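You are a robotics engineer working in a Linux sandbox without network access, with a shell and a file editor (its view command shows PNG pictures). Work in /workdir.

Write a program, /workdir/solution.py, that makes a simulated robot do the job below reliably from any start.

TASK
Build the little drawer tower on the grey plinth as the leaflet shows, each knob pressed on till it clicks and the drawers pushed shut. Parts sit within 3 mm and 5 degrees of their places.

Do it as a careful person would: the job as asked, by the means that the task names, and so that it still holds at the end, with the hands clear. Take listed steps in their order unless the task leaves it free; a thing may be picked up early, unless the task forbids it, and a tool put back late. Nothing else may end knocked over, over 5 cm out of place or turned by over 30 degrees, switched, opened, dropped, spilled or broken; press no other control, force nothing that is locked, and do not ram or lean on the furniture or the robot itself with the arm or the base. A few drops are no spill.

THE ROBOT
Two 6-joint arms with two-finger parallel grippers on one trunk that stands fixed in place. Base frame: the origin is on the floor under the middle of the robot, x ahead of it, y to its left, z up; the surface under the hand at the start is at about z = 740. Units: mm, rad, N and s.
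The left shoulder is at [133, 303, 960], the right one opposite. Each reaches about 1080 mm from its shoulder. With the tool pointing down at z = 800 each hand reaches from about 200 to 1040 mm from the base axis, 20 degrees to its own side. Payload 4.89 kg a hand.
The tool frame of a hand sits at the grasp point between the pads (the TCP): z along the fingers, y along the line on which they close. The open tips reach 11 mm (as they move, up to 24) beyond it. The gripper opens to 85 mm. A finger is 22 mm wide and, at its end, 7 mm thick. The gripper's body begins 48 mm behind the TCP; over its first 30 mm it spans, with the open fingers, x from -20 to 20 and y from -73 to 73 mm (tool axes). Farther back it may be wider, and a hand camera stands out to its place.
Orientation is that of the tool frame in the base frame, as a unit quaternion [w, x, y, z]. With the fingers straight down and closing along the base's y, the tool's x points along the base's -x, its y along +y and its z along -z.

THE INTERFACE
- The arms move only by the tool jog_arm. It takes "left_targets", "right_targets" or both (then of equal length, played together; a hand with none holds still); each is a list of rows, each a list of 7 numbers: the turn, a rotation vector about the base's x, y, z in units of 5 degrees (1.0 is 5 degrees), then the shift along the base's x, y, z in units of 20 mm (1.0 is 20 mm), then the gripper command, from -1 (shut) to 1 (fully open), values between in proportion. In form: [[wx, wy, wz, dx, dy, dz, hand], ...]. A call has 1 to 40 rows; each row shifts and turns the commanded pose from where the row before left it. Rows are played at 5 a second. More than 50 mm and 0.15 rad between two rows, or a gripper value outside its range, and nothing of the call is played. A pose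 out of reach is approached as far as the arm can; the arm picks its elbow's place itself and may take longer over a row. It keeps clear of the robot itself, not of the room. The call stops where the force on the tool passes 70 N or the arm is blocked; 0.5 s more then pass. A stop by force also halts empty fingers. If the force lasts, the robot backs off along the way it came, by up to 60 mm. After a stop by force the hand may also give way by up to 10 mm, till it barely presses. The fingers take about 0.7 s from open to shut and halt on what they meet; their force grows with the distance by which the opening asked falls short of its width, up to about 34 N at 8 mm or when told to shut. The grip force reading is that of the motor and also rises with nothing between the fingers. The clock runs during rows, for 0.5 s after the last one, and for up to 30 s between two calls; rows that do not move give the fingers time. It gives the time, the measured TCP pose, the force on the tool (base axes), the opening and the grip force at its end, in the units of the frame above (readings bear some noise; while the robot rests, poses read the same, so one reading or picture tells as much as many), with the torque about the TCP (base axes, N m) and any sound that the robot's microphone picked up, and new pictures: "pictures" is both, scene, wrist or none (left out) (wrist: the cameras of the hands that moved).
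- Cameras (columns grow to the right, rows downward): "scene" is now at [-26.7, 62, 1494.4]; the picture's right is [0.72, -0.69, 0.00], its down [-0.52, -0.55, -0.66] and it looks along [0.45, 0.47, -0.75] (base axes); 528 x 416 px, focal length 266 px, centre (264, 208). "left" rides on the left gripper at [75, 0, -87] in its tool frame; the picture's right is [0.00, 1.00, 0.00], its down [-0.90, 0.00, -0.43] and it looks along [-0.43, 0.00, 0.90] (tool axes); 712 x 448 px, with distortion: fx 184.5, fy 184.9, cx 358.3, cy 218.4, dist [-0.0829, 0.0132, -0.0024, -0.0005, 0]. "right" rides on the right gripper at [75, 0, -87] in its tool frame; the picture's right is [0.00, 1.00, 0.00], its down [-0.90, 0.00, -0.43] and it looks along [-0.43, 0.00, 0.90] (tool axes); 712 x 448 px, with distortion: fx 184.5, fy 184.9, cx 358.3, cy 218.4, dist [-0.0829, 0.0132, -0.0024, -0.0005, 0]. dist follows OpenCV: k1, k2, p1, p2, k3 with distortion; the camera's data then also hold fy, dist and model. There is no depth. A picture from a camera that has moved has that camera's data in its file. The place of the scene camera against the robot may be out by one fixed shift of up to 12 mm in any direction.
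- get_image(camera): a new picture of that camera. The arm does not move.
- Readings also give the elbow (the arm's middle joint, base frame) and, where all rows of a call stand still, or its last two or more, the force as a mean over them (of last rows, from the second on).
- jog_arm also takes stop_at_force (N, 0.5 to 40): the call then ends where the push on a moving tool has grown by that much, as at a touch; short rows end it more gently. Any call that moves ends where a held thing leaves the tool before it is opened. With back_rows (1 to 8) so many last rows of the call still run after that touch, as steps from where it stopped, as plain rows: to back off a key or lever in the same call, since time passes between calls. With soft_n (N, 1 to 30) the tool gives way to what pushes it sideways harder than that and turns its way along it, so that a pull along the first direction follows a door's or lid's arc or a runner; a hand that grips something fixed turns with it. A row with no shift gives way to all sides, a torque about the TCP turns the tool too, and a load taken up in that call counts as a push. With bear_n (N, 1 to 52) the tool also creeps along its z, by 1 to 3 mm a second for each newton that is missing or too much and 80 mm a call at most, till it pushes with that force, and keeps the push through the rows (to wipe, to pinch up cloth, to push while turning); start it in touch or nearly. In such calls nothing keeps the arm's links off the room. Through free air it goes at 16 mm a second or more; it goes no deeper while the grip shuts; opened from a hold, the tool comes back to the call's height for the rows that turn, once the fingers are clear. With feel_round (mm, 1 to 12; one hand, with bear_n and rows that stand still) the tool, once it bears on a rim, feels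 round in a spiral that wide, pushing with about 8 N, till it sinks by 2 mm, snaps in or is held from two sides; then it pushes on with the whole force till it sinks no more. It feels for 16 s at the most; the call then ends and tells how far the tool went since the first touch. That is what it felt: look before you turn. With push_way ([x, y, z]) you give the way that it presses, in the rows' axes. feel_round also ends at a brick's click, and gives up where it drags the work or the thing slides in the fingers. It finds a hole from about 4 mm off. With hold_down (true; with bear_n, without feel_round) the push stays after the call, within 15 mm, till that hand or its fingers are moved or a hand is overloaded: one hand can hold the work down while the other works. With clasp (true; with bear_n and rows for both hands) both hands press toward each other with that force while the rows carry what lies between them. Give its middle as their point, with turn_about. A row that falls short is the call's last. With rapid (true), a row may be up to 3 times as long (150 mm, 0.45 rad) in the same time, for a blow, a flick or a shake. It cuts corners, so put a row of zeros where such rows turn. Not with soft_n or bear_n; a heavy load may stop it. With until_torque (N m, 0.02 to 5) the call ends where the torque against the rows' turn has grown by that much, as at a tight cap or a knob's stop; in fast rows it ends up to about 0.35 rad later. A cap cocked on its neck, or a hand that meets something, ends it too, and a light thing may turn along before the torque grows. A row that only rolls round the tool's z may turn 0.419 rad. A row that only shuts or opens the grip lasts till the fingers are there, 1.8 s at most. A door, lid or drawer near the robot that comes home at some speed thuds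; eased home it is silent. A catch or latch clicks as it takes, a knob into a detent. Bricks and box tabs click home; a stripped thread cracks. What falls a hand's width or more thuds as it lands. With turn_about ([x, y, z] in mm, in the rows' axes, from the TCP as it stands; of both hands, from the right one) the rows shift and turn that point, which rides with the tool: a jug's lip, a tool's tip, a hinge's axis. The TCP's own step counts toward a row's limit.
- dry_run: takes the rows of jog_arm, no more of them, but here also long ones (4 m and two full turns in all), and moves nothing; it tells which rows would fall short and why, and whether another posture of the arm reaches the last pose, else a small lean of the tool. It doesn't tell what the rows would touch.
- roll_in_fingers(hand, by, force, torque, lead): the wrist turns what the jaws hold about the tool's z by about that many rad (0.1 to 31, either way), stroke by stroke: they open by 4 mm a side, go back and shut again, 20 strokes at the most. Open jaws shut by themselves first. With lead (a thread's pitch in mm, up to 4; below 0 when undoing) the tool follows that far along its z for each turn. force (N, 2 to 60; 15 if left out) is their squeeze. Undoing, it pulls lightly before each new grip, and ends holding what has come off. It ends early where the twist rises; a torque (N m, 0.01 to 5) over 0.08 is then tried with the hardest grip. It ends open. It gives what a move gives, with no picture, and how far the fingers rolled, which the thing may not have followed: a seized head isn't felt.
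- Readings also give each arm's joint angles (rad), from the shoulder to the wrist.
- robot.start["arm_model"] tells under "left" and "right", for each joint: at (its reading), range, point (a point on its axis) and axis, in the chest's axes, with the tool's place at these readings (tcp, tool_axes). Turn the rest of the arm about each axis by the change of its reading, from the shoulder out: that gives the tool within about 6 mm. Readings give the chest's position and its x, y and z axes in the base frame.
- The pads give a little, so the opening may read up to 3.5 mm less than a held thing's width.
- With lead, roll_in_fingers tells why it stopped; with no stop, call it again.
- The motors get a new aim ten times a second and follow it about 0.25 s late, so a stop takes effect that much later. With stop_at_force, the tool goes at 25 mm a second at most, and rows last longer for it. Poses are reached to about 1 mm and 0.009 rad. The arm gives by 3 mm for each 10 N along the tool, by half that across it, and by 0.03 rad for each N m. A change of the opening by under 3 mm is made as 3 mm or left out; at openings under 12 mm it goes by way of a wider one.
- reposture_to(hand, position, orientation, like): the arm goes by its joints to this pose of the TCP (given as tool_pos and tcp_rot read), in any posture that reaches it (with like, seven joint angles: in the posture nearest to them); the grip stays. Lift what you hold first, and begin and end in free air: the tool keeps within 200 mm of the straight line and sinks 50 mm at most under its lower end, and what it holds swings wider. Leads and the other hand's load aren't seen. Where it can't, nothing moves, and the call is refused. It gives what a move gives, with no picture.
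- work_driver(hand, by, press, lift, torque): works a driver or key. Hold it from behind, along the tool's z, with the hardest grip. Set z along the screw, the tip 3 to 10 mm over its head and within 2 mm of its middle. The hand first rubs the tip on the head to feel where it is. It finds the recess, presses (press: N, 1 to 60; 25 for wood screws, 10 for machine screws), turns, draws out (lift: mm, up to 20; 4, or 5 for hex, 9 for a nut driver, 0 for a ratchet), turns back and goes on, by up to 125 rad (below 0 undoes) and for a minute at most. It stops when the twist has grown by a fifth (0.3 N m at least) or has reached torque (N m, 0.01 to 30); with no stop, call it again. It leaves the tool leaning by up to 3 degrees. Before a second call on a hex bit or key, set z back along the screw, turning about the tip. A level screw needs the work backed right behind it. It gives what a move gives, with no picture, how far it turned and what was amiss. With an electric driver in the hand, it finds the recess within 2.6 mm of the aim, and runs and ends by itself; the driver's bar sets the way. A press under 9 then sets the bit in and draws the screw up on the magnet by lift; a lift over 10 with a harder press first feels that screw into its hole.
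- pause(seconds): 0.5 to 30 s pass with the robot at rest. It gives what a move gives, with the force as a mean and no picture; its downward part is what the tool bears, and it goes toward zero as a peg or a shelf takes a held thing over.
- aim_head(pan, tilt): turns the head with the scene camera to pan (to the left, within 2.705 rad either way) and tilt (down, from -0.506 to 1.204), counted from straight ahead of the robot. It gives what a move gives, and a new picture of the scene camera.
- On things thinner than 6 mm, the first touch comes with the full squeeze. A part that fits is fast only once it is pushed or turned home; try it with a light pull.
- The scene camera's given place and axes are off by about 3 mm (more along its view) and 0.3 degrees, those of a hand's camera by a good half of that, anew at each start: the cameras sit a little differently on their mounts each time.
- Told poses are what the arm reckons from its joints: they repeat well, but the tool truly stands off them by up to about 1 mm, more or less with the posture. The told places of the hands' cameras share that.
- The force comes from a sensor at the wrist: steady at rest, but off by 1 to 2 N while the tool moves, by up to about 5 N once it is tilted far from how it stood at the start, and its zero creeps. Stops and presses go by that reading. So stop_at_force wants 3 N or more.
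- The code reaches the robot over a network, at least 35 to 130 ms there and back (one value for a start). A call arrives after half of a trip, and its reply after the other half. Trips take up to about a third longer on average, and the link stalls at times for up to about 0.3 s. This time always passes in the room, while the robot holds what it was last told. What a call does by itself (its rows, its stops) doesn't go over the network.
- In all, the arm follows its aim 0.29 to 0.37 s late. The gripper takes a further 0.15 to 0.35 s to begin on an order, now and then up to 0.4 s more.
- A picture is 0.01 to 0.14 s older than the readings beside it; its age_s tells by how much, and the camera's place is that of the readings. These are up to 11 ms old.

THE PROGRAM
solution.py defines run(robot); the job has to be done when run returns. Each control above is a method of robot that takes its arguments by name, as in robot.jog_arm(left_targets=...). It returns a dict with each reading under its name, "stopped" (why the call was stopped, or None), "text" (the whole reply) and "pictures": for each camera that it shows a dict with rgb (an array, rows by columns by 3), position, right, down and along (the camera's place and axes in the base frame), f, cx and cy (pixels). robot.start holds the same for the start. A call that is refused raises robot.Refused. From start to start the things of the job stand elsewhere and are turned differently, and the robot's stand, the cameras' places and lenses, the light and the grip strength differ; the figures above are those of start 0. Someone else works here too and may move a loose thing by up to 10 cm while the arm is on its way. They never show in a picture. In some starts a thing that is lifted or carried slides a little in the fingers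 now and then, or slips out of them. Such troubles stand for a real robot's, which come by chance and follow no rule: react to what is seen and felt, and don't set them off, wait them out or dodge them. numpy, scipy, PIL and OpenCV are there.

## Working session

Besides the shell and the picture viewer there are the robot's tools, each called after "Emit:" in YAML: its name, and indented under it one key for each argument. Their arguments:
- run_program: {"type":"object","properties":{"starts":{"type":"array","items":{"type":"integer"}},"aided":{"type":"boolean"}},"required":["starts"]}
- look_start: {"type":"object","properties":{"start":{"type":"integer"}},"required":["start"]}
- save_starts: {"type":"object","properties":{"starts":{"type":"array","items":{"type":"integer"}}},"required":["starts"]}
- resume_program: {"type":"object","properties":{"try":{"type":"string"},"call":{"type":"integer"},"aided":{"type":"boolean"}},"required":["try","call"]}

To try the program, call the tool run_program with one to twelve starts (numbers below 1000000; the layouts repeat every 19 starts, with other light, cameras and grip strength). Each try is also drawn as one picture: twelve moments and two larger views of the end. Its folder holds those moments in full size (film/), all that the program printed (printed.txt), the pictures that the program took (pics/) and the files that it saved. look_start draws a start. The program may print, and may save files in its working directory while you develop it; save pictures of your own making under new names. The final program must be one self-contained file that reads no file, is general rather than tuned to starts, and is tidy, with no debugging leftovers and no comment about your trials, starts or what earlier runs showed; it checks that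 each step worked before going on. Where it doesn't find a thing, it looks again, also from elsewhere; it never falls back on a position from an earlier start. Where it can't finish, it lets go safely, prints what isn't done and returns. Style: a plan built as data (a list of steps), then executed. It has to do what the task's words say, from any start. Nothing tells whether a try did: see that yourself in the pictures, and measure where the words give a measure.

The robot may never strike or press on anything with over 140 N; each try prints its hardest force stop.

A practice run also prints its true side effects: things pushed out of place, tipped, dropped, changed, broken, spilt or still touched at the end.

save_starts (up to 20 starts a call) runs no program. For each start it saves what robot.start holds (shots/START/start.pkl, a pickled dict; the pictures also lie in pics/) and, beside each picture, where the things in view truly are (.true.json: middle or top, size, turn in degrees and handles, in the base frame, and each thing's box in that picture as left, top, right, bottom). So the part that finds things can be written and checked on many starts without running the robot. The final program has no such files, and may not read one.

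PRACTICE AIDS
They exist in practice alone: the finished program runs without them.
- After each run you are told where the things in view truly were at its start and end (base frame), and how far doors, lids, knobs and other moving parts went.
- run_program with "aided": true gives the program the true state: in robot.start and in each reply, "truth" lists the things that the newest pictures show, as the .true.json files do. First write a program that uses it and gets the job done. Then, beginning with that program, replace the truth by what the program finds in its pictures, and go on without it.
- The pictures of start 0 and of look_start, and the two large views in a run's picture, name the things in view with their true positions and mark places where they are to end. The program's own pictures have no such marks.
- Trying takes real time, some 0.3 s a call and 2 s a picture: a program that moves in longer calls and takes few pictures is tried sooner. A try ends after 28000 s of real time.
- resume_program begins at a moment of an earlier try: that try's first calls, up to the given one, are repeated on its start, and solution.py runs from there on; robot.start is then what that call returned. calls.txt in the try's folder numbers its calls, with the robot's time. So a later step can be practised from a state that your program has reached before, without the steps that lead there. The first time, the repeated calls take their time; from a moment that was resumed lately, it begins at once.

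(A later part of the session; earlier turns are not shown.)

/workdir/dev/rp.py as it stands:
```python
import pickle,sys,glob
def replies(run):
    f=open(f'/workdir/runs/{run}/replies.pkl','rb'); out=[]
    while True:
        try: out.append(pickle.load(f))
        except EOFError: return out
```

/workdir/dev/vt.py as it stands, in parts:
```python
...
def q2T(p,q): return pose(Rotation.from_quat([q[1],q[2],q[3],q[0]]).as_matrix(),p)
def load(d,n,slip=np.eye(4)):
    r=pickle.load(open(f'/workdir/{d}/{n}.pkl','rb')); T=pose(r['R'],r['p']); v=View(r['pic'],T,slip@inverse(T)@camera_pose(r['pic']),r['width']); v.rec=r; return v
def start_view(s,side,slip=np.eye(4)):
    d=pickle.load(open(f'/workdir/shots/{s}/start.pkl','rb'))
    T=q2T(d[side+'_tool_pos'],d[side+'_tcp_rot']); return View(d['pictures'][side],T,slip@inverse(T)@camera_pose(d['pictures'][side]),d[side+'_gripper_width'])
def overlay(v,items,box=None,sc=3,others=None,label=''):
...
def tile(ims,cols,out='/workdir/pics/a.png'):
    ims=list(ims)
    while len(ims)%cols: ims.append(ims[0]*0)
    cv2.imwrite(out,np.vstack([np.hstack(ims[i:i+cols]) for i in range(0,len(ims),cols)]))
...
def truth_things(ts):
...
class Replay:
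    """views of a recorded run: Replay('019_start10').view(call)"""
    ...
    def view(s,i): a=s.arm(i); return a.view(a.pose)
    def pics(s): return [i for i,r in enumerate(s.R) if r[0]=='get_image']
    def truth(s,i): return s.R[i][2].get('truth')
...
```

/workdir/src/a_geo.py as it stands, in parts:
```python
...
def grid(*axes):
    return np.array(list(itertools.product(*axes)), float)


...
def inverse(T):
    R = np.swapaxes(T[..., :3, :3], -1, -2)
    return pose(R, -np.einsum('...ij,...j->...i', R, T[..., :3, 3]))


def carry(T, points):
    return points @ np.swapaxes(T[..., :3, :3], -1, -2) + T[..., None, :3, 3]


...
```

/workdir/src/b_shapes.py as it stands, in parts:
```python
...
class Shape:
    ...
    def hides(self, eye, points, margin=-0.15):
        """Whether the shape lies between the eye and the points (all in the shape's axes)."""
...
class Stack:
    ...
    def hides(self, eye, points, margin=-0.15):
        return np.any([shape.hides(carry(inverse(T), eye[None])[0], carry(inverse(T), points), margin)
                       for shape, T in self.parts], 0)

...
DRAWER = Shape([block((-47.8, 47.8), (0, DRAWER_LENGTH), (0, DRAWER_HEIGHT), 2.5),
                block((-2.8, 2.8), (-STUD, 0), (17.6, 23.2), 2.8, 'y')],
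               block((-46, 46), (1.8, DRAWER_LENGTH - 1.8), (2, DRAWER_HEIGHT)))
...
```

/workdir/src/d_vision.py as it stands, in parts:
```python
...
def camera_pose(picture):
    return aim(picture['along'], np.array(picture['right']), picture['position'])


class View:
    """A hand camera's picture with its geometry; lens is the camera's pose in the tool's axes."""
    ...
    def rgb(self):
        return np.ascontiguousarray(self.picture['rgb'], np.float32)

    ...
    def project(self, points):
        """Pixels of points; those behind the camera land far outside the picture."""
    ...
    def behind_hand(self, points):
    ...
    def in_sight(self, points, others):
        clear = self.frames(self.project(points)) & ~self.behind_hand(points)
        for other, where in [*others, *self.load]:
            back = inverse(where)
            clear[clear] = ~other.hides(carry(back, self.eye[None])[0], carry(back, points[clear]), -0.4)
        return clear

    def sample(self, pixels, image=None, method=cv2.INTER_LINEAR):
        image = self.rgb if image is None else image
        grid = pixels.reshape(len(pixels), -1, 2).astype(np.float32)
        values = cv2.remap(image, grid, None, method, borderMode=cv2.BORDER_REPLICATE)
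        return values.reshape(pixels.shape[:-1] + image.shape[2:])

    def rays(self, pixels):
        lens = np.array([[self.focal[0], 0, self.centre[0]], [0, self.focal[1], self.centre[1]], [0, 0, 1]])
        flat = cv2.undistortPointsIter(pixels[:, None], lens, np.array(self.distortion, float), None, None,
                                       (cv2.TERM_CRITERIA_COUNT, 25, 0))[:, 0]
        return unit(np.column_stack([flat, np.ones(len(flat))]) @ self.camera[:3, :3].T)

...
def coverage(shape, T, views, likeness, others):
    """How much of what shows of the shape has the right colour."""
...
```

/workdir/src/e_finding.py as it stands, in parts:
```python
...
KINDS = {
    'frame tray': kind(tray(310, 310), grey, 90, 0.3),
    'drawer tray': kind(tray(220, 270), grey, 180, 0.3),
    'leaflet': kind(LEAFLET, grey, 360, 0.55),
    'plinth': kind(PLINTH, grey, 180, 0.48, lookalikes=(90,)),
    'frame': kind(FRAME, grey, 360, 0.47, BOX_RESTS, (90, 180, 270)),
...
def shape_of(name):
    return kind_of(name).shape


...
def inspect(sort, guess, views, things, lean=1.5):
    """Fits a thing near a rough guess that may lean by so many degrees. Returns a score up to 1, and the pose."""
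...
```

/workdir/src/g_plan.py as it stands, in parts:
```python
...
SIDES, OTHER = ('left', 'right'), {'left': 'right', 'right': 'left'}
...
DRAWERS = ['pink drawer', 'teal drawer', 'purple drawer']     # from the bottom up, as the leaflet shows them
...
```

```bash
cd /workdir; for s in 38 42 43 45 47 52; do echo == $s; grep -E "SETBACK|SLID|stopover|site|refound|calls" runs/023_start$s/log.txt | cut -c1-220; done; echo == 54; head -70 runs/023_start54/log.txt | cut -c1-200
```

```text
== 38
site (-21.3 -33.9 0.0|0.0 0.0 -24.0) {'sites': np.int64(486), 'least': np.float64(4.426520606379805), 'parts': [('knob 1', 4.0), ('pink drawer', 0.9), ('teal drawer', 1.3), ('frame 1', 0.0), ('frame 3', 0.1), ('frame 2',
SETBACK 62 the fingers did not get hold of the frame 3
  refound frame 3 (453.0 784.7 790.1|132.1 121.8 -0.3) [true off [ 0.1 -0.5 -6.4] yaw -179.6]
  stopover None
SETBACK 68 there is no way to bring the frame 3 to the tower
  refound frame 3 (452.4 784.9 744.0|-0.3 0.3 -94.8) [true off [-0.4 -0.1  0.5] yaw 0.2]
   SLID 0.58 0.67 (-1.0 -0.1 -0.4|-0.6 0.4 -1.0)
   SLID 0.68 0.86 (0.7 0.0 0.5|-0.0 0.0 -0.0)
SETBACK 296 the teal drawer is not shut
SETBACK 301 the teal drawer is not shut
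calls 312 cpu 134
== 42
site (-35.1 -19.1 0.0|0.0 0.0 156.0) {'sites': np.int64(298), 'least': np.float64(2.699986560216907), 'parts': [('teal drawer', 0.4), ('knob 2', 3.8), ('knob 1', 3.7), ('purple drawer', 0.9), ('pink drawer', 0.8), ('pink
   SLID 0.39 0.62 (0.3 -0.0 2.5|-0.1 4.4 0.1)
   SLID 0.52 0.59 (0.1 0.1 3.8|0.0 3.3 -0.0)
   SLID 0.52 0.67 (-0.1 0.0 1.5|0.0 2.8 -0.0)
SETBACK 267 the teal drawer is not shut
calls 277 cpu 78
== 43
site (-99.8 -77.7 0.0|-0.0 -0.0 -132.0) {'sites': np.int64(342), 'least': np.float64(6.28534149365492), 'parts': [('knob 1', 3.7), ('teal drawer', 0.9), ('teal drawer', 0.8), ('purple drawer', 0.9), ('frame 2', 0.0), ('f
   SLID 0.43 0.65 (0.4 -0.0 3.5|-0.0 -0.3 0.1)
SETBACK 154 the pink drawer did not go into its place
   SLID 0.38 0.68 (1.9 0.0 1.4|-0.0 -0.0 -0.0)
calls 287 cpu 122
== 45
site (0.0 0.0 0.0|-0.0 -0.0 -156.0) {'sites': np.int64(282), 'least': np.float64(3.257474565606482), 'parts': [('teal drawer', 2.5), ('pink drawer', 0.4), ('pink drawer', 0.5), ('frame 2', 0.1), ('frame 3', 0.0), ('frame
SETBACK 53 the frame 3 is not where it was
  refound frame 3 (875.0 317.8 744.2|-0.0 0.0 -135.5) [true off [ 0.  -0.2  0.7] yaw 0.5]
SETBACK 114 the tower is not where it was
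  refound top (829.0 124.2 888.2|-0.3 0.4 -27.5) [true off [ 0.1 -0.8  0.5] yaw -179.5]
  stopover ('left', np.float64(2.8), '(768.9 247.4 852.0|-64.3 -76.6 76.6)')
   SLID 0.61 0.71 (-3.2 -0.0 0.4|0.0 1.9 0.0)
SETBACK 207 the purple drawer did not go into its place
   SLID 0.59 0.71 (-0.4 -0.0 -1.8|-0.0 -0.1 -0.0)
SETBACK 215 the purple drawer did not go into its place
SETBACK 223 the purple drawer did not go into its place
calls 331 cpu 103
== 47
site (30.0 26.4 0.0|0.0 0.0 24.0) {'sites': np.int64(384), 'least': np.float64(4.75519002361197), 'parts': [('knob 1', 4.2), ('teal drawer', 0.5), ('purple drawer', 1.0), ('frame 2', 0.0), ('frame 1', 0.0), ('frame 3', 0
SETBACK 235 the right hand did not arrive
  refound knob 2 (564.0 560.1 819.8|-56.6 76.7 56.4) [true off [-0.7 -1.3  0.8] yaw -97.2]
SETBACK 267 the right hand did not arrive
  refound knob 3 (565.4 559.4 866.2|-60.3 80.2 55.4) [true off [-0.4 -0.9  0.5] yaw 91.8]
calls 282 cpu 119
== 52
site (20.8 -34.1 0.0|-0.0 -0.0 -168.0) {'sites': np.int64(250), 'least': np.float64(2.3070375654748227), 'parts': [('teal drawer', 1.2), ('pink drawer', 0.6), ('frame 3', 0.2), ('frame 1', 0.1), ('frame 2', 0.2), ('top',
SETBACK 47 the frame 1 did not go into its place
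SETBACK 55 the frame 1 did not go into its place
   SLID 0.33 0.62 (0.6 -0.1 6.3|-0.0 -2.0 -0.1)
  stopover ('left', np.float64(2.7), '(770.8 257.7 852.0|-80.9 -46.7 46.7)')
SETBACK 137 the teal drawer is not where it was
  refound teal drawer (736.1 279.0 852.7|-53.2 90.1 -91.1) [true off [-0.3 -0.7  1.3] yaw -179.6]
  stopover ('left', np.float64(2.5), '(932.9 304.9 856.0|-73.7 -61.9 61.9)')
SETBACK 160 the teal drawer is not where it was
  refound teal drawer (893.0 312.4 856.9|-64.4 76.4 -76.9) [true off [ 0.2 -0.5  1.4] yaw -0.0]
  stopover ('left', np.float64(2.8), '(770.7 257.5 852.0|-80.9 -46.7 46.7)')
   SLID 0.24 0.43 (0.3 0.0 2.4|-0.1 6.0 0.1)
   SLID 0.49 0.55 (1.7 0.0 0.7|-0.1 -2.0 0.0)
SETBACK 197 the teal drawer did not go into its place
SETBACK 205 the teal drawer did not go into its place
   SLID 0.43 0.52 (-3.0 0.0 -0.4|-0.0 0.8 -0.0)
   SLID 0.45 0.53 (0.2 -0.0 2.5|0.0 1.8 0.0)
SETBACK 242 the pink drawer did not go into its place
   SLID 0.64 0.76 (-0.8 -0.2 -1.1|-0.6 0.2 -0.7)
   SLID 0.58 0.65 (0.8 -0.0 -0.3|-0.0 -1.6 -0.0)
   SLID 0.58 0.77 (1.4 -0.0 1.1|-0.0 -0.0 -0.0)
calls 371 cpu 106
== 54
   found pink drawer 0.61 [452. 393. 806.] [ 0.01 -1.    0.  ]
   found teal drawer 0.56 [629. 279. 801.] [ 0.   -1.   -0.01]
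   found pink drawer 0.62 [451. 392. 807.] [ 0.   -1.    0.01]
   found teal drawer 0.59 [629. 279. 800.] [ 0.01 -1.   -0.  ]
   found pink drawer 0.64 [451. 392. 806.] [ 0. -1. -0.]
   found teal drawer 0.59 [629. 279. 800.] [ 0.01 -1.   -0.  ]
   found pink drawer 0.61 [452. 392. 807.] [ 0. -1. -0.]
   found teal drawer 0.59 [629. 279. 800.] [ 0.01 -1.   -0.  ]
SETBACK 37 these were not found: purple drawer
   found pink drawer 0.63 [449. 393. 804.] [-0.01 -1.    0.  ]
   found teal drawer 0.57 [629. 279. 801.] [ 0. -1. -0.]
   found teal drawer 0.63 [630. 279. 799.] [ 0.01 -1.   -0.  ]
   found pink drawer 0.63 [453. 393. 806.] [ 0.01 -1.    0.01]
   found pink drawer 0.68 [452. 393. 805.] [-0.01 -1.   -0.  ]
   found teal drawer 0.63 [630. 279. 799.] [ 0.01 -1.   -0.  ]
   found pink drawer 0.63 [453. 393. 804.] [-0.01 -1.   -0.  ]
   found teal drawer 0.63 [630. 279. 799.] [ 0.01 -1.   -0.  ]
SETBACK 71 these were not found: purple drawer
   found pink drawer 0.65 [450. 394. 804.] [-0.01 -1.    0.  ]
   found teal drawer 0.57 [629. 279. 801.] [ 0. -1. -0.]
   found pink drawer 0.65 [453. 393. 805.] [-0.01 -1.   -0.  ]
   found teal drawer 0.64 [630. 279. 798.] [ 0.01 -1.    0.  ]
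   found teal drawer 0.65 [629. 279. 801.] [-0.01 -1.    0.  ]
   found pink drawer 0.65 [453. 393. 805.] [-0.01 -1.   -0.  ]
   found teal drawer 0.65 [629. 278. 801.] [-0.01 -1.    0.  ]
   found pink drawer 0.64 [453. 393. 805.] [-0.01 -1.    0.  ]
SETBACK 105 these were not found: purple drawer
   found pink drawer 0.64 [449. 393. 804.] [-0.01 -1.    0.  ]
   found teal drawer 0.56 [629. 279. 800.] [ 0.   -1.   -0.01]
   found pink drawer 0.62 [453. 393. 805.] [ 0.   -1.    0.01]
   found teal drawer 0.6 [630. 279. 799.] [ 0.01 -1.   -0.01]
   found pink drawer 0.62 [453. 392. 805.] [-0.01 -1.   -0.  ]
   found teal drawer 0.59 [629. 279. 799.] [ 0.01 -1.   -0.01]
   found pink drawer 0.67 [453. 392. 804.] [-0.01 -1.   -0.  ]
   found teal drawer 0.59 [630. 279. 799.] [ 0.01 -1.   -0.01]
SETBACK 141 these were not found: purple drawer
   found pink drawer 0.64 [449. 394. 804.] [-0.01 -1.    0.  ]
   found teal drawer 0.57 [630. 279. 801.] [ 0.   -1.   -0.01]
   found teal drawer 0.65 [630. 279. 799.] [ 0.01 -1.   -0.01]
   found pink drawer 0.62 [453. 393. 805.] [ 0.01 -1.    0.  ]
   found teal drawer 0.62 [630. 279. 799.] [ 0.01 -1.   -0.01]
   found pink drawer 0.62 [452. 393. 805.] [-0. -1.  0.]
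   found teal drawer 0.65 [629. 279. 800.] [ 0.01 -1.   -0.01]
   found pink drawer 0.63 [453. 392. 803.] [ 0.02 -1.   -0.  ]
SETBACK 176 these were not found: purple drawer
   found teal drawer 0.59 [630. 279. 802.] [ 0.   -1.   -0.01]
   found pink drawer 0.59 [452. 391. 807.] [-0. -1. -0.]
   found teal drawer 0.64 [630. 278. 798.] [ 0.01 -1.   -0.01]
   found pink drawer 0.62 [452. 390. 806.] [-0.01 -1.   -0.  ]
   found teal drawer 0.64 [629. 277. 800.] [ 0.01 -1.    0.01]
   found pink drawer 0.61 [453. 392. 806.] [ 0.01 -1.    0.  ]
   found pink drawer 0.66 [453. 393. 805.] [-0.01 -1.   -0.  ]
   found teal drawer 0.64 [629. 277. 800.] [ 0.01 -1.    0.01]
SETBACK 215 these were not found: purple drawer
   found pink drawer 0.65 [449. 394. 804.] [-0.01 -1.    0.01]
   found teal drawer 0.55 [629. 279. 801.] [-0.01 -1.    0.02]
   found pink drawer 0.64 [451. 391. 806.] [-0.01 -1.    0.  ]
   found teal drawer 0.63 [629. 279. 800.] [ 0.01 -1.   -0.01]
   found teal drawer 0.63 [629. 279. 800.] [ 0.01 -1.   -0.01]
   found pink drawer 0.61 [451. 392. 807.] [ 0.01 -1.    0.  ]
   found teal drawer 0.63 [629. 279. 800.] [ 0.01 -1.   -0.01]
   found pink drawer 0.61 [451. 391. 807.] [ 0. -1.  0.]
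SETBACK 250 these were not found: purple drawer
   found teal drawer 0.55 [630. 278. 801.] [-0.   -1.    0.02]
   found pink drawer 0.54 [451. 390. 806.] [-0.01 -1.    0.  ]
   found teal drawer 0.63 [630. 278. 800.] [ 0.01 -1.   -0.02]
   found pink drawer 0.57 [452. 388. 806.] [-0.03 -1.   -0.  ]
   found teal drawer 0.64 [630. 278. 800.] [ 0.01 -1.   -0.02]
   found pink drawer 0.6 [453. 393. 806.] [-0.   -1.   -0.01]
   found teal drawer 0.63 [630. 278. 800.] [ 0.01 -1.   -0.02]
```

```bash
cd /workdir && grep -vE "in hand|tower 0|colour|check" runs/023_start46/log.txt | head -90 | cut -c1-260
```

```text
   found pink drawer 0.64 [ 654. -109.  804.] [ 0.01 -1.    0.  ]
   found purple drawer 0.61 [593. -49. 804.] [ 0.01 -1.    0.  ]
   found teal drawer 0.55 [ 714. -169.  803.] [ 0. -1. -0.]
   found drawer tray 0.55 [ 625. -140.  742.] [-0.01 -0.    1.  ]
   found frame tray 0.49 [996. 213. 743.] [-0. -0.  1.]
   found plinth 0.69 [814.  -9. 746.] [0.   0.01 1.  ]
   found leaflet 0.75 [ 968. -219.  870.] [-0.  0.  1.]
   found knob 1 0.68 [ 520. -214.  748.] [0.01 0.   1.  ]
   found pink drawer 0.64 [ 654. -110.  805.] [-0. -1.  0.]
   found knob 2 0.59 [ 573. -194.  751.] [ 0.01 -0.    1.  ]
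   found purple drawer 0.58 [594. -50. 804.] [ 0. -1.  0.]
   found teal drawer 0.57 [ 714. -170.  804.] [ 0. -1.  0.]
   found knob 1 0.67 [ 520. -213.  748.] [-0.   -0.01  1.  ]
   found teal drawer 0.61 [ 714. -170.  804.] [ 0. -1.  0.]
   found knob 2 0.6 [ 573. -194.  751.] [ 0. -0.  1.]
   found pink drawer 0.59 [ 654. -110.  805.] [ 0.01 -1.    0.  ]
   found purple drawer 0.57 [594. -50. 804.] [ 0. -1.  0.]
   found knob 3 0.46 [ 530. -135.  752.] [-0. -0.  1.]
   found plinth 0.72 [814. -10. 747.] [-0.01  0.    1.  ]
   found frame 1 0.72 [888. 205. 770.] [ 0.01 -0.01  1.  ]
   found frame 2 0.71 [1000.  103.  770.] [-0. -0.  1.]
   found frame 3 0.69 [989. 318. 770.] [ 0.   -0.01  1.  ]
   found top 0.65 [1102.  217.  756.] [-0.  0.  1.]
   pink drawer [true off [-0.2  0.1  1.5] yaw -0.2]
   purple drawer [true off [-0.2  0.1  1.4] yaw -0.1]
   teal drawer [true off [-0.2 -0.1  1.1] yaw -0.2]
   drawer tray [true off [-0.7 -2.   0.5] yaw 179.9]
   frame tray [true off [1.  1.6 0.5] yaw -179.9]
   leaflet [true off [-13.8  18.5  -2.9] yaw -0.2]
   knob 1 [true off [-1.   0.6 -0. ] yaw -24.0]
   knob 2 [true off [-0.3 -0.6 -0.7] yaw -154.0]
   knob 3 [true off [-0.2 -0.8 -0.3] yaw -45.0]
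   frame 1 [true off [-0.5  0.1  0.1] yaw 0.0]
   frame 2 [true off [-0.6 -0.6 -0.2] yaw 0.0]
   frame 3 [true off [-0.7  0.4 -0.2] yaw 0.1]
   top [true off [-0.5 -0.2 -0.8] yaw 179.9]
STEP stack frame 1 0 plinth # 36
site (37.6 -13.8 0.0|0.0 0.0 132.0) {'sites': np.int64(320), 'least': np.float64(4.312003170377162), 'parts': [('pink drawer', 1.2), ('teal drawer', 0.9), ('purple drawer', 0.9), ('frame 3', 0.0), ('frame 2', 0.0), ('frame 1', 0.2), ('top', 0.0), ('teal drawer
  take frame 1 left 0.21 grip (-50.2 -5.9 47.9|-119.3 119.3 15.7) # 36
   sharpen frame 1 0.65 93 change (-0.7 -0.6 0.1|0.4 0.4 0.1) [true off [-0.8  1.1  0.1] yaw 0.1]
   width 2.9 at (-0.5 0.2 0.1|-0.2 0.2 -0.2)
   vantage -0.45 [-55. -55.   0.   0.] # 45
   hover (0.3 -0.0 10.8|-0.0 -0.3 -0.0)
      #52 stopped in row 8 (left hand): force's li | 
   seated (-0.3 0.2 0.8|-0.0 -0.3 -0.0) [-0.4 -0.4  0.9]
STEP stack frame 2 1 frame 1 # 55
  take frame 2 left 0.27 grip (50.2 -11.8 48.2|-110.4 -110.4 -29.6) # 55
   sharpen frame 2 0.76 86 change (-0.1 0.1 0.3|0.1 -0.1 0.1) [true off [-0.4 -0.5  0.2] yaw 0.1]
   width 2.9 at (0.6 0.5 0.3|0.0 -0.1 -0.2)
   vantage -0.24 [-110.  -55.    0.    0.] # 63
   hover (0.2 0.8 10.4|0.1 0.1 -0.2)
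      #71 stopped in row 8 (left hand): force's li | 
   seated (-0.2 0.2 -0.5|0.1 0.2 -0.1) [-0.7 -0.2 -0.2]
STEP stack frame 3 2 frame 2 # 74
  take frame 3 left 0.11 grip (50.2 -5.9 47.9|-119.3 119.3 15.7) # 74
   sharpen frame 3 0.71 90 change (0.1 -0.5 0.1|0.7 0.0 -0.0) [true off [-1.5  0.9 -0.1] yaw 0.1]
   width 2.9 at (-0.1 -0.2 0.3|-0.0 -0.1 -0.3)
   vantage -0.46 [-55.  55.   0.   0.] # 82
   hover (0.4 0.0 9.7|-0.3 -0.2 -0.2)
      #89 stopped in row 7 (left hand): force's li | 
   seated (0.3 0.2 -0.5|0.1 0.0 0.1) [ 0.  -0.3  0.4]
STEP stack top 3 frame 3 # 92
  take top left 1.86 grip (-62.5 42.1 41.5|110.4 -110.4 29.6) # 92
   sharpen top 0.86 76 change (-0.6 -0.1 0.4|-0.0 -0.1 0.3) [true off [-0.9 -0.7 -0.4] yaw -179.8]
   width 2.9 at (-0.2 0.7 0.0|-0.0 0.0 0.1)
   vantage -0.24 [-110.  -55.    0.    0.] # 100
   hover (0.0 0.0 9.9|0.0 -0.2 0.1)
   seated (0.0 -0.3 -1.7|-0.1 -0.3 0.0) [-0.5 -0.7  2.1]
STEP slide in teal drawer 1 top # 111
  stopover None
SETBACK 111 there is no way to bring the teal drawer to the tower
   still there? pink drawer 0.67 (-0.7 0.6 -0.3|-0.1 -0.5 -0.4)
   still there? purple drawer 0.64 (0.5 0.2 -0.4|0.0 -0.2 0.4)
   still there? knob 1 0.46 (0.7 0.2 -0.8|0.1 0.0 -0.0)
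   still there? knob 2 0.47 (0.5 0.6 -0.7|0.3 0.1 -0.0)
   still there? knob 3 0.5 (0.7 0.6 -0.2|-0.1 -0.1 -0.1)
   found teal drawer 0.63 [ 714. -170.  803.] [-0. -1.  0.]
  refound teal drawer (699.7 -155.1 855.9|-41.7 100.7 -100.9) [true off [0.3 0.5 0.4] yaw 0.0]
  stopover None
SETBACK 117 there is no way to bring the teal drawer to the tower
   still there? pink drawer 0.69 (0.7 -0.4 -0.0|0.1 0.1 0.5)
   still there? purple drawer 0.63 (-0.6 0.3 -0.0|0.1 -0.2 -0.5)
   still there? knob 1 0.59 (-1.4 -1.2 -1.1|0.0 -0.1 0.0)
   still there? knob 2 0.48 (-0.3 0.2 2.2|0.4 0.1 -0.0)
   still there? knob 3 0.55 (-0.1 -0.4 0.6|0.1 0.0 -0.0)
   found teal drawer 0.64 [ 714. -170.  804.] [-0. -1.  0.]
  refound teal drawer (699.3 -155.3 856.2|-41.5 100.7 -100.7) [true off [-0.1  0.4  0.8] yaw 0.0]
  stopover None
SETBACK 123 there is no way to bring the teal drawer to the tower
   still there? pink drawer 0.67 (-0.5 0.8 0.0|0.2 0.2 -0.3)
```

```bash
cd /workdir && cat > dev/t27.py <<'E'
exec(open('/workdir/dev/vt.py').read())
r=Replay('023_start54'); ps=r.pics(); print(ps[:16])
V=[r.view(i) for i in ps[:14]]
T=truth_things([t for i in ps[:14] for t in r.truth(i)])
print({k:T[k][:3,3] for k in T if 'drawer' in k})
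ims=[]
for v in V[:12]:
    P=T['purple drawer']; ims.append(overlay(v,[(DRAWER,P)],sc=2)); 
    c=v.sample(v.project(carry(P,np.array([[0,56,1.],[0,0,20],[20,0,10],[-20,0,10]])))[None],v.hsv)[0]
    print(c.round(2).tolist(), round(coverage(DRAWER,P,[v],KINDS['purple drawer'].likeness,[]),2))
tile(ims,4)
print(inspect(KINDS['purple drawer'],T['purple drawer'],V,[]))
E
OMP_NUM_THREADS=1 python dev/t27.py
```

```text
[5, 7, 9, 12, 14, 16, 19, 22, 24, 27, 30, 32, 35, 37, 41, 43]
{'pink drawer': array([431.95, 397.26, 856.  ]), 'teal drawer': array([610.2 , 284.31, 852.  ]), 'purple drawer': array([348.95, 415.26, 856.  ]), 'drawer tray': array([443., 354., 740.])}
[[321.19000244140625, 0.20000000298023224, 229.7100067138672], [299.6099853515625, 0.25999999046325684, 228.49000549316406], [299.8800048828125, 0.23000000417232513, 254.8699951171875], [299.1199951171875, 0.25999999046325684, 240.27000427246094]] 0.65
[[28.860000610351562, 0.47999998927116394, 120.12999725341797], [11.800000190734863, 0.07000000029802322, 57.4900016784668], [31.34000015258789, 0.46000000834465027, 231.08999633789062], [29.110000610351562, 0.47999998927116394, 90.06999969482422]] 0.5
[[29.43000030517578, 0.47999998927116394, 142.5800018310547], [29.43000030517578, 0.47999998927116394, 142.5800018310547], [29.43000030517578, 0.47999998927116394, 142.5800018310547], [29.43000030517578, 0.47999998927116394, 142.5800018310547]] 0.5
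[[321.1600036621094, 0.3100000023841858, 116.63999938964844], [324.010009765625, 0.1899999976158142, 221.55999755859375], [300.0899963378906, 0.0, 254.30999755859375], [331.9100036621094, 0.05000000074505806, 248.11000061035156]] 0.01
[[325.1700134277344, 0.4399999976158142, 76.30000305175781], [346.0400085449219, 0.05999999865889549, 224.36000061035156], [106.08000183105469, 0.0, 254.75999450683594], [241.82000732421875, 0.0, 254.8000030517578]] 0.02
[[321.989990234375, 0.4000000059604645, 80.91000366210938], [27.110000610351562, 0.4699999988079071, 129.7899932861328], [27.110000610351562, 0.4699999988079071, 129.7899932861328], [27.110000610351562, 0.4699999988079071, 129.7899932861328]] 0.12
[[342.45001220703125, 0.12999999523162842, 94.47000122070312], [343.5899963378906, 0.15000000596046448, 79.7300033569336], [346.3399963378906, 0.15000000596046448, 77.31999969482422], [25.989999771118164, 0.30000001192092896, 176.22000122070312]] 0.5
[[324.57000732421875, 0.3100000023841858, 109.77999877929688], [325.9100036621094, 0.20999999344348907, 235.69000244140625], [328.0199890136719, 0.1899999976158142, 246.5800018310547], [265.7099914550781, 0.009999999776482582, 254.97000122070312]] 0.03
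[[329.1199951171875, 0.4099999964237213, 73.6500015258789], [145.3699951171875, 0.09000000357627869, 231.7899932861328], [54.13999938964844, 0.10000000149011612, 211.82000732421875], [8.970000267028809, 0.10999999940395355, 212.39999389648438]] 0.03
[[306.0400085449219, 0.3700000047683716, 51.72999954223633], [26.690000534057617, 0.3499999940395355, 48.43000030517578], [27.670000076293945, 0.28999999165534973, 75.11000061035156], [299.9800109863281, 0.23000000417232513, 200.05999755859375]] 0.33
[[356.45001220703125, 0.41999998688697815, 218.52000427246094], [356.2300109863281, 0.3400000035762787, 253.8800048828125], [355.54998779296875, 0.3100000023841858, 254.52000427246094], [36.65999984741211, 0.38999998569488525, 254.47000122070312]] 0.5
[[328.1099853515625, 0.3199999928474426, 103.98999786376953], [330.57000732421875, 0.14000000059604645, 216.50999450683594], [127.12000274658203, 0.029999999329447746, 253.36000061035156], [147.27999877929688, 0.07000000029802322, 241.7100067138672]] 0.01
(np.float64(0.23320153700695775), array([[ -0.21,   0.  ,   0.98, 349.66],
       [ -0.98,   0.03,  -0.21, 411.63],
       [ -0.03,  -1.  ,  -0.  , 855.22],
       [  0.  ,   0.  ,   0.  ,   1.  ]]))
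```

View /workdir/pics/a.png

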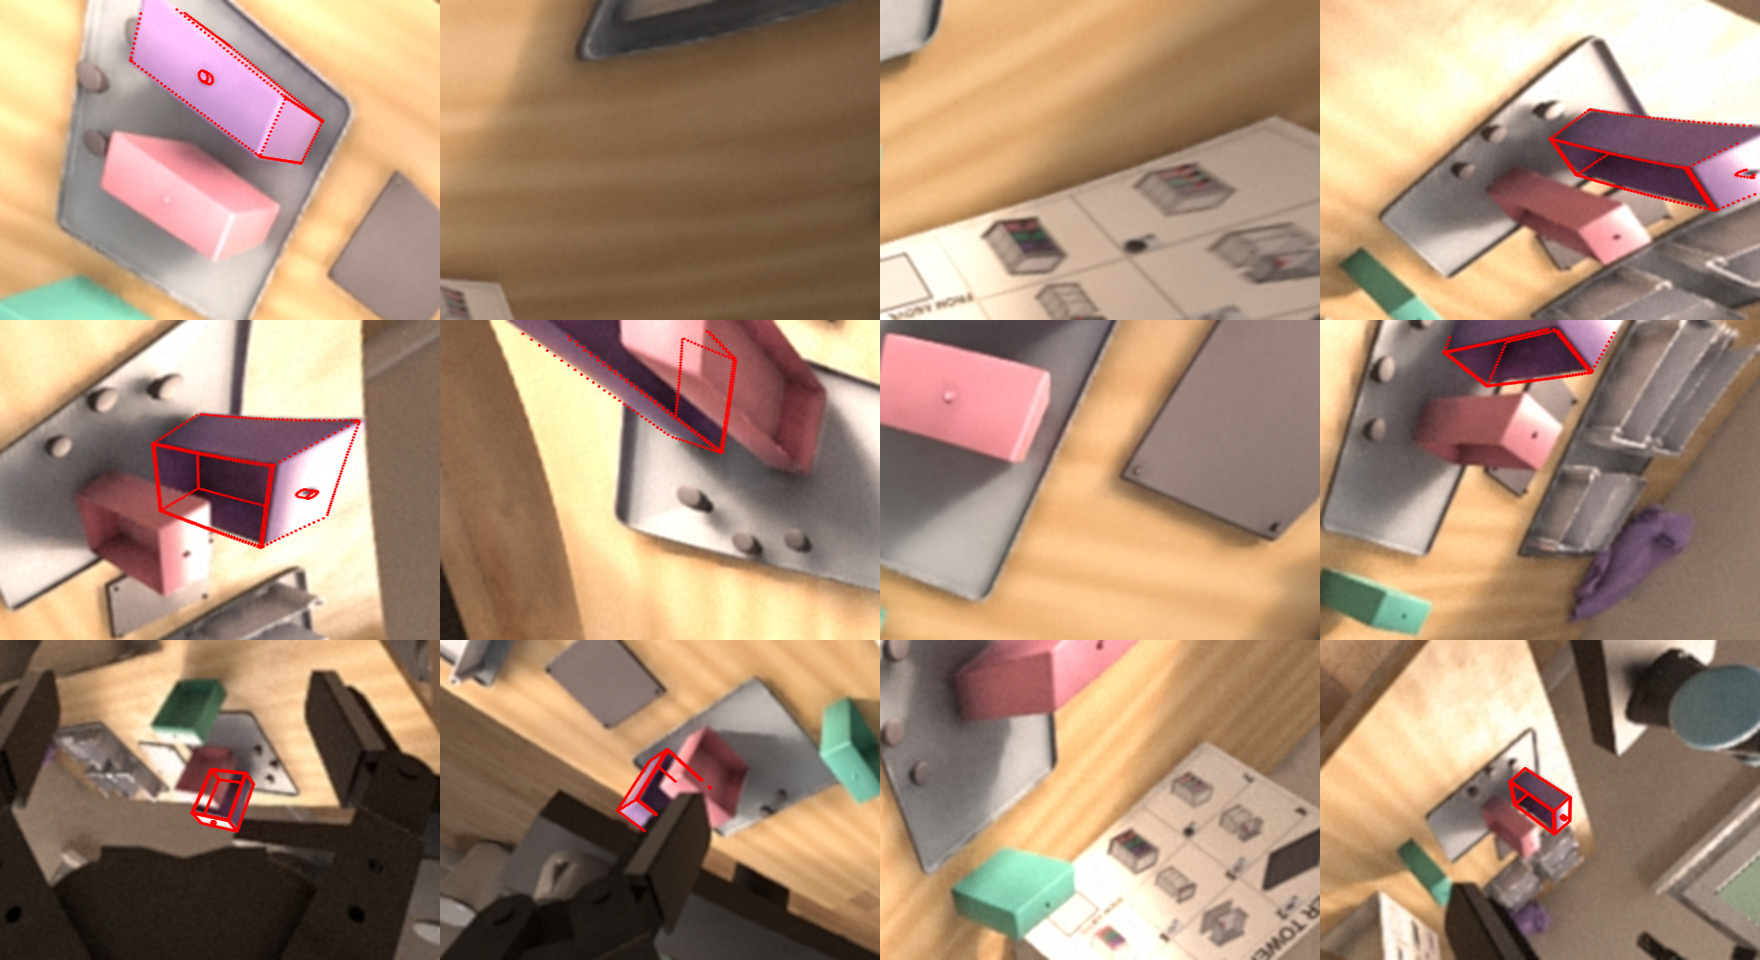

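Emit:
save_starts:
  starts: [100,101,102,103,104,105,106,107,108,109,110,111,112,113,114,115,116,117,118,119]

```text
shots/100: start.pkl, pics/000_scene.true.json, pics/000_right.true.json, pics/000_left.true.json
shots/101: start.pkl, pics/000_scene.true.json, pics/000_right.true.json, pics/000_left.true.json
shots/102: start.pkl, pics/000_scene.true.json, pics/000_right.true.json, pics/000_left.true.json
shots/103: start.pkl, pics/000_scene.true.json, pics/000_right.true.json, pics/000_left.true.json
shots/104: start.pkl, pics/000_scene.true.json, pics/000_right.true.json, pics/000_left.true.json
shots/105: start.pkl, pics/000_scene.true.json, pics/000_right.true.json, pics/000_left.true.json
shots/106: start.pkl, pics/000_scene.true.json, pics/000_right.true.json, pics/000_left.true.json
shots/107: start.pkl, pics/000_scene.true.json, pics/000_right.true.json, pics/000_left.true.json
shots/108: start.pkl, pics/000_scene.true.json, pics/000_right.true.json, pics/000_left.true.json
shots/109: start.pkl, pics/000_scene.true.json, pics/000_right.true.json, pics/000_left.true.json
shots/110: start.pkl, pics/000_scene.true.json, pics/000_right.true.json, pics/000_left.true.json
shots/111: start.pkl, pics/000_scene.true.json, pics/000_right.true.json, pics/000_left.true.json
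shots/112: start.pkl, pics/000_scene.true.json, pics/000_right.true.json, pics/000_left.true.json
shots/113: start.pkl, pics/000_scene.true.json, pics/000_right.true.json, pics/000_left.true.json
shots/114: start.pkl, pics/000_scene.true.json, pics/000_right.true.json, pics/000_left.true.json
shots/115: start.pkl, pics/000_scene.true.json, pics/000_right.true.json, pics/000_left.true.json
shots/116: start.pkl, pics/000_scene.true.json, pics/000_right.true.json, pics/000_left.true.json
shots/117: start.pkl, pics/000_scene.true.json, pics/000_right.true.json, pics/000_left.true.json
shots/118: start.pkl, pics/000_scene.true.json, pics/000_right.true.json, pics/000_left.true.json
shots/119: start.pkl, pics/000_scene.true.json, pics/000_right.true.json, pics/000_left.true.json
```

Emit:
save_starts:
  starts: [120,121,122,123,124,125,126,127,128,129,130,131,132,133,134,135,136,137,138,139]

```text
shots/120: start.pkl, pics/000_scene.true.json, pics/000_right.true.json, pics/000_left.true.json
shots/121: start.pkl, pics/000_scene.true.json, pics/000_right.true.json, pics/000_left.true.json
shots/122: start.pkl, pics/000_scene.true.json, pics/000_right.true.json, pics/000_left.true.json
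shots/123: start.pkl, pics/000_scene.true.json, pics/000_right.true.json, pics/000_left.true.json
shots/124: start.pkl, pics/000_scene.true.json, pics/000_right.true.json, pics/000_left.true.json
shots/125: start.pkl, pics/000_scene.true.json, pics/000_right.true.json, pics/000_left.true.json
shots/126: start.pkl, pics/000_scene.true.json, pics/000_right.true.json, pics/000_left.true.json
shots/127: start.pkl, pics/000_scene.true.json, pics/000_right.true.json, pics/000_left.true.json
shots/128: start.pkl, pics/000_scene.true.json, pics/000_right.true.json, pics/000_left.true.json
shots/129: start.pkl, pics/000_scene.true.json, pics/000_right.true.json, pics/000_left.true.json
shots/130: start.pkl, pics/000_scene.true.json, pics/000_right.true.json, pics/000_left.true.json
shots/131: start.pkl, pics/000_scene.true.json, pics/000_right.true.json, pics/000_left.true.json
shots/132: start.pkl, pics/000_scene.true.json, pics/000_right.true.json, pics/000_left.true.json
shots/133: start.pkl, pics/000_scene.true.json, pics/000_right.true.json, pics/000_left.true.json
shots/134: start.pkl, pics/000_scene.true.json, pics/000_right.true.json, pics/000_left.true.json
shots/135: start.pkl, pics/000_scene.true.json, pics/000_right.true.json, pics/000_left.true.json
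shots/136: start.pkl, pics/000_scene.true.json, pics/000_right.true.json, pics/000_left.true.json
shots/137: start.pkl, pics/000_scene.true.json, pics/000_right.true.json, pics/000_left.true.json
shots/138: start.pkl, pics/000_scene.true.json, pics/000_right.true.json, pics/000_left.true.json
shots/139: start.pkl, pics/000_scene.true.json, pics/000_right.true.json, pics/000_left.true.json
```

```bash
cd /workdir && ls shots | tr '\n' ' '; ls shots/100 shots/100/pics; head -c 700 shots/100/pics/*left*.true.json; df -h . | tail -1
```

```text
0 1 10 100 101 102 103 104 105 106 107 108 109 11 110 111 112 113 114 115 116 117 118 119 12 120 121 122 123 124 125 126 127 128 129 13 130 131 132 133 134 135 136 137 138 139 14 15 16 17 18 2 3 4 5 6 7 8 9 shots/100:
pics
start.pkl

shots/100/pics:
000_left.json
000_left.png
000_left.true.json
000_right.json
000_right.png
000_right.true.json
000_scene.json
000_scene.png
000_scene.true.json
{"time_s": 0.0, "things": [{"name": "grey plinth", "centre": [443.0, 584.0, 748.0], "size": [128.0, 122.0, 17.0], "yaw": 124.0, "tilt": 0, "foot_top_z": [740.0, 757.0], "box": [365, 158, 450, 241]}, {"name": "tower frame", "centre": [369.0, 778.0, 770.0], "size": [126.0, 118.0, 53.0], "yaw": -92.0, "tilt": 0, "foot_top_z": [744.0, 797.0], "box": [472, 130, 580, 206]}, {"name": "little pink drawer", "centre": [447.0, 385.0, 803.0], "size": [96.0, 41.0, 119.0], "yaw": -88.0, "tilt": 0, "foot_top_z": [744.0, 863.0], "box": [255, 194, 332, 245]}, {"name": "tower frame", "centre": [374.0, 930.0, 770.0], "size": [126.0, 118.0, 53.0], "yaw": -92.0, "tilt": 0, "foot_top_z": [744.0, 797.0], "box": [5/dev/vda        252G  6.4G   75G   8% /
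```

```bash
cd /workdir && cat > dev/t28.py <<'E'
"""colour casts"""
exec(open('/workdir/dev/vt.py').read())
rows=[]
def hs(c): return cv2.cvtColor(np.float32(c).reshape(1,1,3),cv2.COLOR_RGB2HSV)[0,0]
views=[]
for s in list(range(19))+list(range(100,140)):
    for side in SIDES:
        v=start_view(s,side); T=truth_things(json.load(open(f'/workdir/shots/{s}/pics/000_{side}.true.json'))['things']); views.append((s,side,v,T))
st=replies('023_start54')[0][2]
for side in SIDES:
    P=q2T(st[side+'_tool_pos'],st[side+'_tcp_rot']); views.append((54,side,View(st['pictures'][side],P,inverse(P)@camera_pose(st['pictures'][side]),85.0),truth_things(st['truth'])))
for s,side,v,T in views:
    px=grid(range(6,706,6),range(6,442,6)); rays=v.rays(px)
    hand=v.behind_hand(v.eye+400*rays); c=v.sample(px[hand][None])[0]; c=c[c.sum(1)<np.percentile(c.sum(1),60)]; h=c.mean(0)
    things=[(shape_of(n),P) for n,P in T.items()]
    o={}
    for n in DRAWERS+['frame 1','frame 2','plinth','top']:
        if n in T:
            sh=shape_of(n)
            inner=sh.middle+0.7*sh.half*(np.indices((7,7,7)).reshape(3,-1).T/3-1)
            sp=carry(T[n],inner[sh.hides(carry(inverse(T[n]),v.eye[None])[0],inner,2.0)]); sp=sp[v.in_sight(sp,[t for t in things if t[1] is not T[n]])]
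            if len(sp)>40: o[n]=v.sample(v.project(sp)[None])[0]
    rows.append((s,side,h,o,np.median(v.rgb.reshape(-1,3),0)))
    print(s,side[0],h.round(0),(h/h[1]).round(2)[[0,2]],' '.join(f'{n[:4]} {hs(np.median(c,0))[0]:.0f}/{hs(np.median(c,0))[1]:.2f}>{hs(np.median(c,0)/h)[0]:.0f}/{hs(np.median(c,0)/h)[1]:.2f}' for n,c in o.items() if n!='frame 2' and n!='top'))
pickle.dump(rows,open('/workdir/data/colours.pkl','wb'))
E
OMP_NUM_THREADS=1 python dev/t28.py | cut -c1-190 | awk 'NR%3==0 || /^54/'
```

```text
1 l [30. 26. 23.] [1.14 0.89] pink 358/0.40>342/0.32 teal 157/0.39>174/0.47 fram 357/0.05>216/0.18 plin 357/0.08>223/0.16
2 r [26. 22. 19.] [1.18 0.85] pink 356/0.28>291/0.17 teal 155/0.34>182/0.45 purp 295/0.26>252/0.38 fram 16/0.08>216/0.22 plin 18/0.14>220/0.17
4 l [49. 44. 39.] [1.11 0.89] pink 1/0.28>331/0.20 teal 157/0.37>176/0.44 purp 311/0.24>267/0.30 plin 7/0.09>230/0.12
5 r [26. 23. 21.] [1.12 0.91] pink 346/0.37>325/0.30 teal 171/0.39>184/0.47 purp 275/0.32>254/0.38 plin 322/0.06>225/0.16
7 l [33. 29. 25.] [1.15 0.88] pink 347/0.42>322/0.34 teal 161/0.32>183/0.42 purp 311/0.27>264/0.33 fram 333/0.04>217/0.22 plin 4/0.10>224/0.16
8 r [28. 25. 23.] [1.13 0.93] pink 352/0.33>332/0.24 teal 159/0.37>172/0.45 purp 285/0.28>257/0.34 fram 264/0.05>215/0.21
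10 l [29. 26. 25.] [1.1  0.94] pink 339/0.36>320/0.30 teal 176/0.39>185/0.46 purp 277/0.31>258/0.36 fram 237/0.06>216/0.20 plin 332/0.06>227/0.12
11 r [33. 28. 25.] [1.15 0.89] pink 347/0.37>319/0.28 teal 166/0.37>183/0.46 purp 277/0.32>252/0.40 fram 277/0.05>218/0.23 plin 322/0.05>219/0.21
13 l [24. 21. 20.] [1.13 0.92] pink 344/0.31>314/0.22 purp 287/0.29>259/0.35 plin 354/0.09>225/0.12
14 r [29. 26. 23.] [1.13 0.88] pink 352/0.27>307/0.17 teal 161/0.37>180/0.44 purp 285/0.27>254/0.35 fram 306/0.01>214/0.22 plin 14/0.09>221/0.14
16 l [28. 26. 24.] [1.08 0.91] pink 344/0.39>328/0.34 teal 168/0.44>180/0.48 purp 288/0.28>264/0.34 plin 352/0.07>235/0.11
17 r [25. 21. 18.] [1.15 0.82] pink 356/0.35>313/0.25 teal 161/0.41>186/0.52 purp 287/0.25>250/0.39 fram 23/0.05>219/0.25 plin 25/0.11>221/0.20
100 l [25. 24. 23.] [1.05 0.95] pink 336/0.34>323/0.31 teal 176/0.36>184/0.40 purp 265/0.33>255/0.36 fram 217/0.06>215/0.15 plin 267/0.05>230/0.12
101 r [30. 26. 23.] [1.15 0.89] pink 355/0.41>335/0.32 teal 165/0.38>183/0.48 purp 292/0.27>255/0.35 fram 351/0.05>216/0.20 plin 13/0.09>216/0.16
103 l [32. 29. 29.] [1.1  0.97] pink 332/0.35>316/0.28 teal 182/0.35>186/0.43 purp 269/0.37>255/0.39 plin 290/0.07>228/0.13
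104 r [31. 30. 28.] [1.05 0.96] pink 344/0.34>335/0.31 teal 179/0.47>184/0.51 purp 268/0.33>258/0.36 plin 244/0.07>224/0.14
106 l [28. 27. 26.] [1.06 0.96] pink 355/0.26>343/0.21 teal 164/0.39>171/0.42 purp 300/0.24>279/0.27 fram 288/0.04>228/0.10 plin 320/0.06>240/0.08
107 r [24. 20. 17.] [1.18 0.83] pink 354/0.39>317/0.28 teal 156/0.40>181/0.49 purp 306/0.26>255/0.37 fram 19/0.12>220/0.20 plin 7/0.09>222/0.23
109 l [30. 27. 24.] [1.13 0.92] pink 341/0.37>315/0.29 teal 184/0.32>193/0.45 purp 282/0.31>256/0.37 fram 288/0.04>215/0.20 plin 343/0.07>221/0.15
110 r [26. 23. 22.] [1.14 0.95] pink 348/0.39>335/0.31 teal 175/0.39>182/0.48 purp 287/0.33>263/0.36 fram 283/0.06>215/0.18 plin 303/0.06>219/0.16
112 l [21. 20. 17.] [1.06 0.89] pink 345/0.38>325/0.34 teal 172/0.40>188/0.47 purp 284/0.28>262/0.36 fram 225/0.03>222/0.19 plin 294/0.03>229/0.17
113 r [36. 30. 26.] [1.19 0.85] pink 355/0.36>314/0.24 teal 163/0.38>186/0.50 purp 305/0.27>256/0.37 fram 351/0.05>217/0.25 plin 9/0.13>225/0.18
115 l [25. 23. 22.] [1.07 0.96] teal 173/0.45>179/0.49 plin 270/0.03>217/0.12
116 r [23. 21. 19.] [1.08 0.89] pink 353/0.37>334/0.32 teal 157/0.37>176/0.41 purp 279/0.29>258/0.37 fram 301/0.01>222/0.18 plin 317/0.02>224/0.17
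118 l [44. 38. 33.] [1.15 0.85] pink 3/0.42>342/0.31 teal 149/0.36>174/0.45 purp 319/0.29>267/0.33 fram 22/0.07>217/0.20 plin 15/0.12>225/0.16
119 r [34. 30. 27.] [1.13 0.9 ] pink 352/0.38>332/0.31 teal 163/0.34>181/0.42 purp 283/0.30>256/0.37 plin 355/0.07>225/0.15
121 l [30. 26. 24.] [1.17 0.91] pink 354/0.36>333/0.25 teal 159/0.30>177/0.40 purp 304/0.26>261/0.31 fram 317/0.06>216/0.21 plin 356/0.12>227/0.12
122 r [33. 31. 29.] [1.07 0.91] pink 354/0.37>341/0.33 teal 160/0.41>172/0.45 purp 280/0.29>261/0.35 fram 356/0.04>226/0.12
124 l [32. 26. 22.] [1.21 0.84] pink 351/0.45>320/0.33 teal 162/0.35>188/0.49 purp 315/0.31>260/0.37 plin 14/0.18>226/0.16
125 r [36. 31. 27.] [1.16 0.88] pink 354/0.24>285/0.15 teal 162/0.29>185/0.41 purp 289/0.29>254/0.37 fram 19/0.12>216/0.14 plin 10/0.11>221/0.15
127 l [32. 26. 23.] [1.24 0.89] pink 347/0.40>310/0.26 teal 168/0.44>183/0.56 purp 298/0.27>251/0.35 fram 334/0.08>214/0.25 plin 351/0.13>221/0.19
128 r [29. 25. 21.] [1.18 0.87] pink 355/0.38>325/0.27 teal 150/0.34>175/0.44 purp 313/0.42>274/0.44 fram 308/0.05>219/0.26 plin 17/0.10>214/0.18
130 l [40. 38. 38.] [1.05 0.98] pink 340/0.38>335/0.34 teal 176/0.44>179/0.47 purp 274/0.33>265/0.34 fram 230/0.07>214/0.13 plin 271/0.06>230/0.10
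131 r [34. 29. 28.] [1.14 0.97] pink 347/0.38>336/0.29 teal 173/0.40>178/0.47 purp 303/0.33>275/0.34 fram 261/0.10>217/0.21 plin 294/0.06>214/0.16
133 l [37. 35. 33.] [1.07 0.96] pink 343/0.39>333/0.35 teal 176/0.33>183/0.39 purp 293/0.27>274/0.30 fram 230/0.10>217/0.19
134 r [34. 31. 28.] [1.1 0.9] pink 346/0.30>316/0.23 teal 172/0.44>185/0.51 purp 274/0.30>253/0.37 fram 250/0.03>217/0.20 plin 323/0.03>221/0.17
136 l [43. 40. 39.] [1.08 0.99] pink 331/0.33>320/0.28 purp 269/0.36>258/0.37 plin 320/0.05>222/0.07
137 r [23. 21. 19.] [1.08 0.92] pink 344/0.35>326/0.30 teal 171/0.33>184/0.40 purp 283/0.28>261/0.33 fram 253/0.03>218/0.17 plin 305/0.04>227/0.15
139 l [21. 21. 21.] [0.96 0.97] pink 334/0.27>331/0.30 teal 177/0.41>182/0.40 purp 265/0.30>268/0.32 plin 219/0.13>235/0.12
54 l [52. 43. 37.] [1.19 0.86] pink 352/0.42>323/0.31 teal 157/0.35>181/0.46 purp 311/0.27>258/0.34 fram 7/0.10>218/0.20 plin 12/0.18>230/0.12
54 r [36. 29. 24.] [1.25 0.82] pink 359/0.43>325/0.29 teal 159/0.36>188/0.52 purp 310/0.28>251/0.38 plin 12/0.20>227/0.18
```

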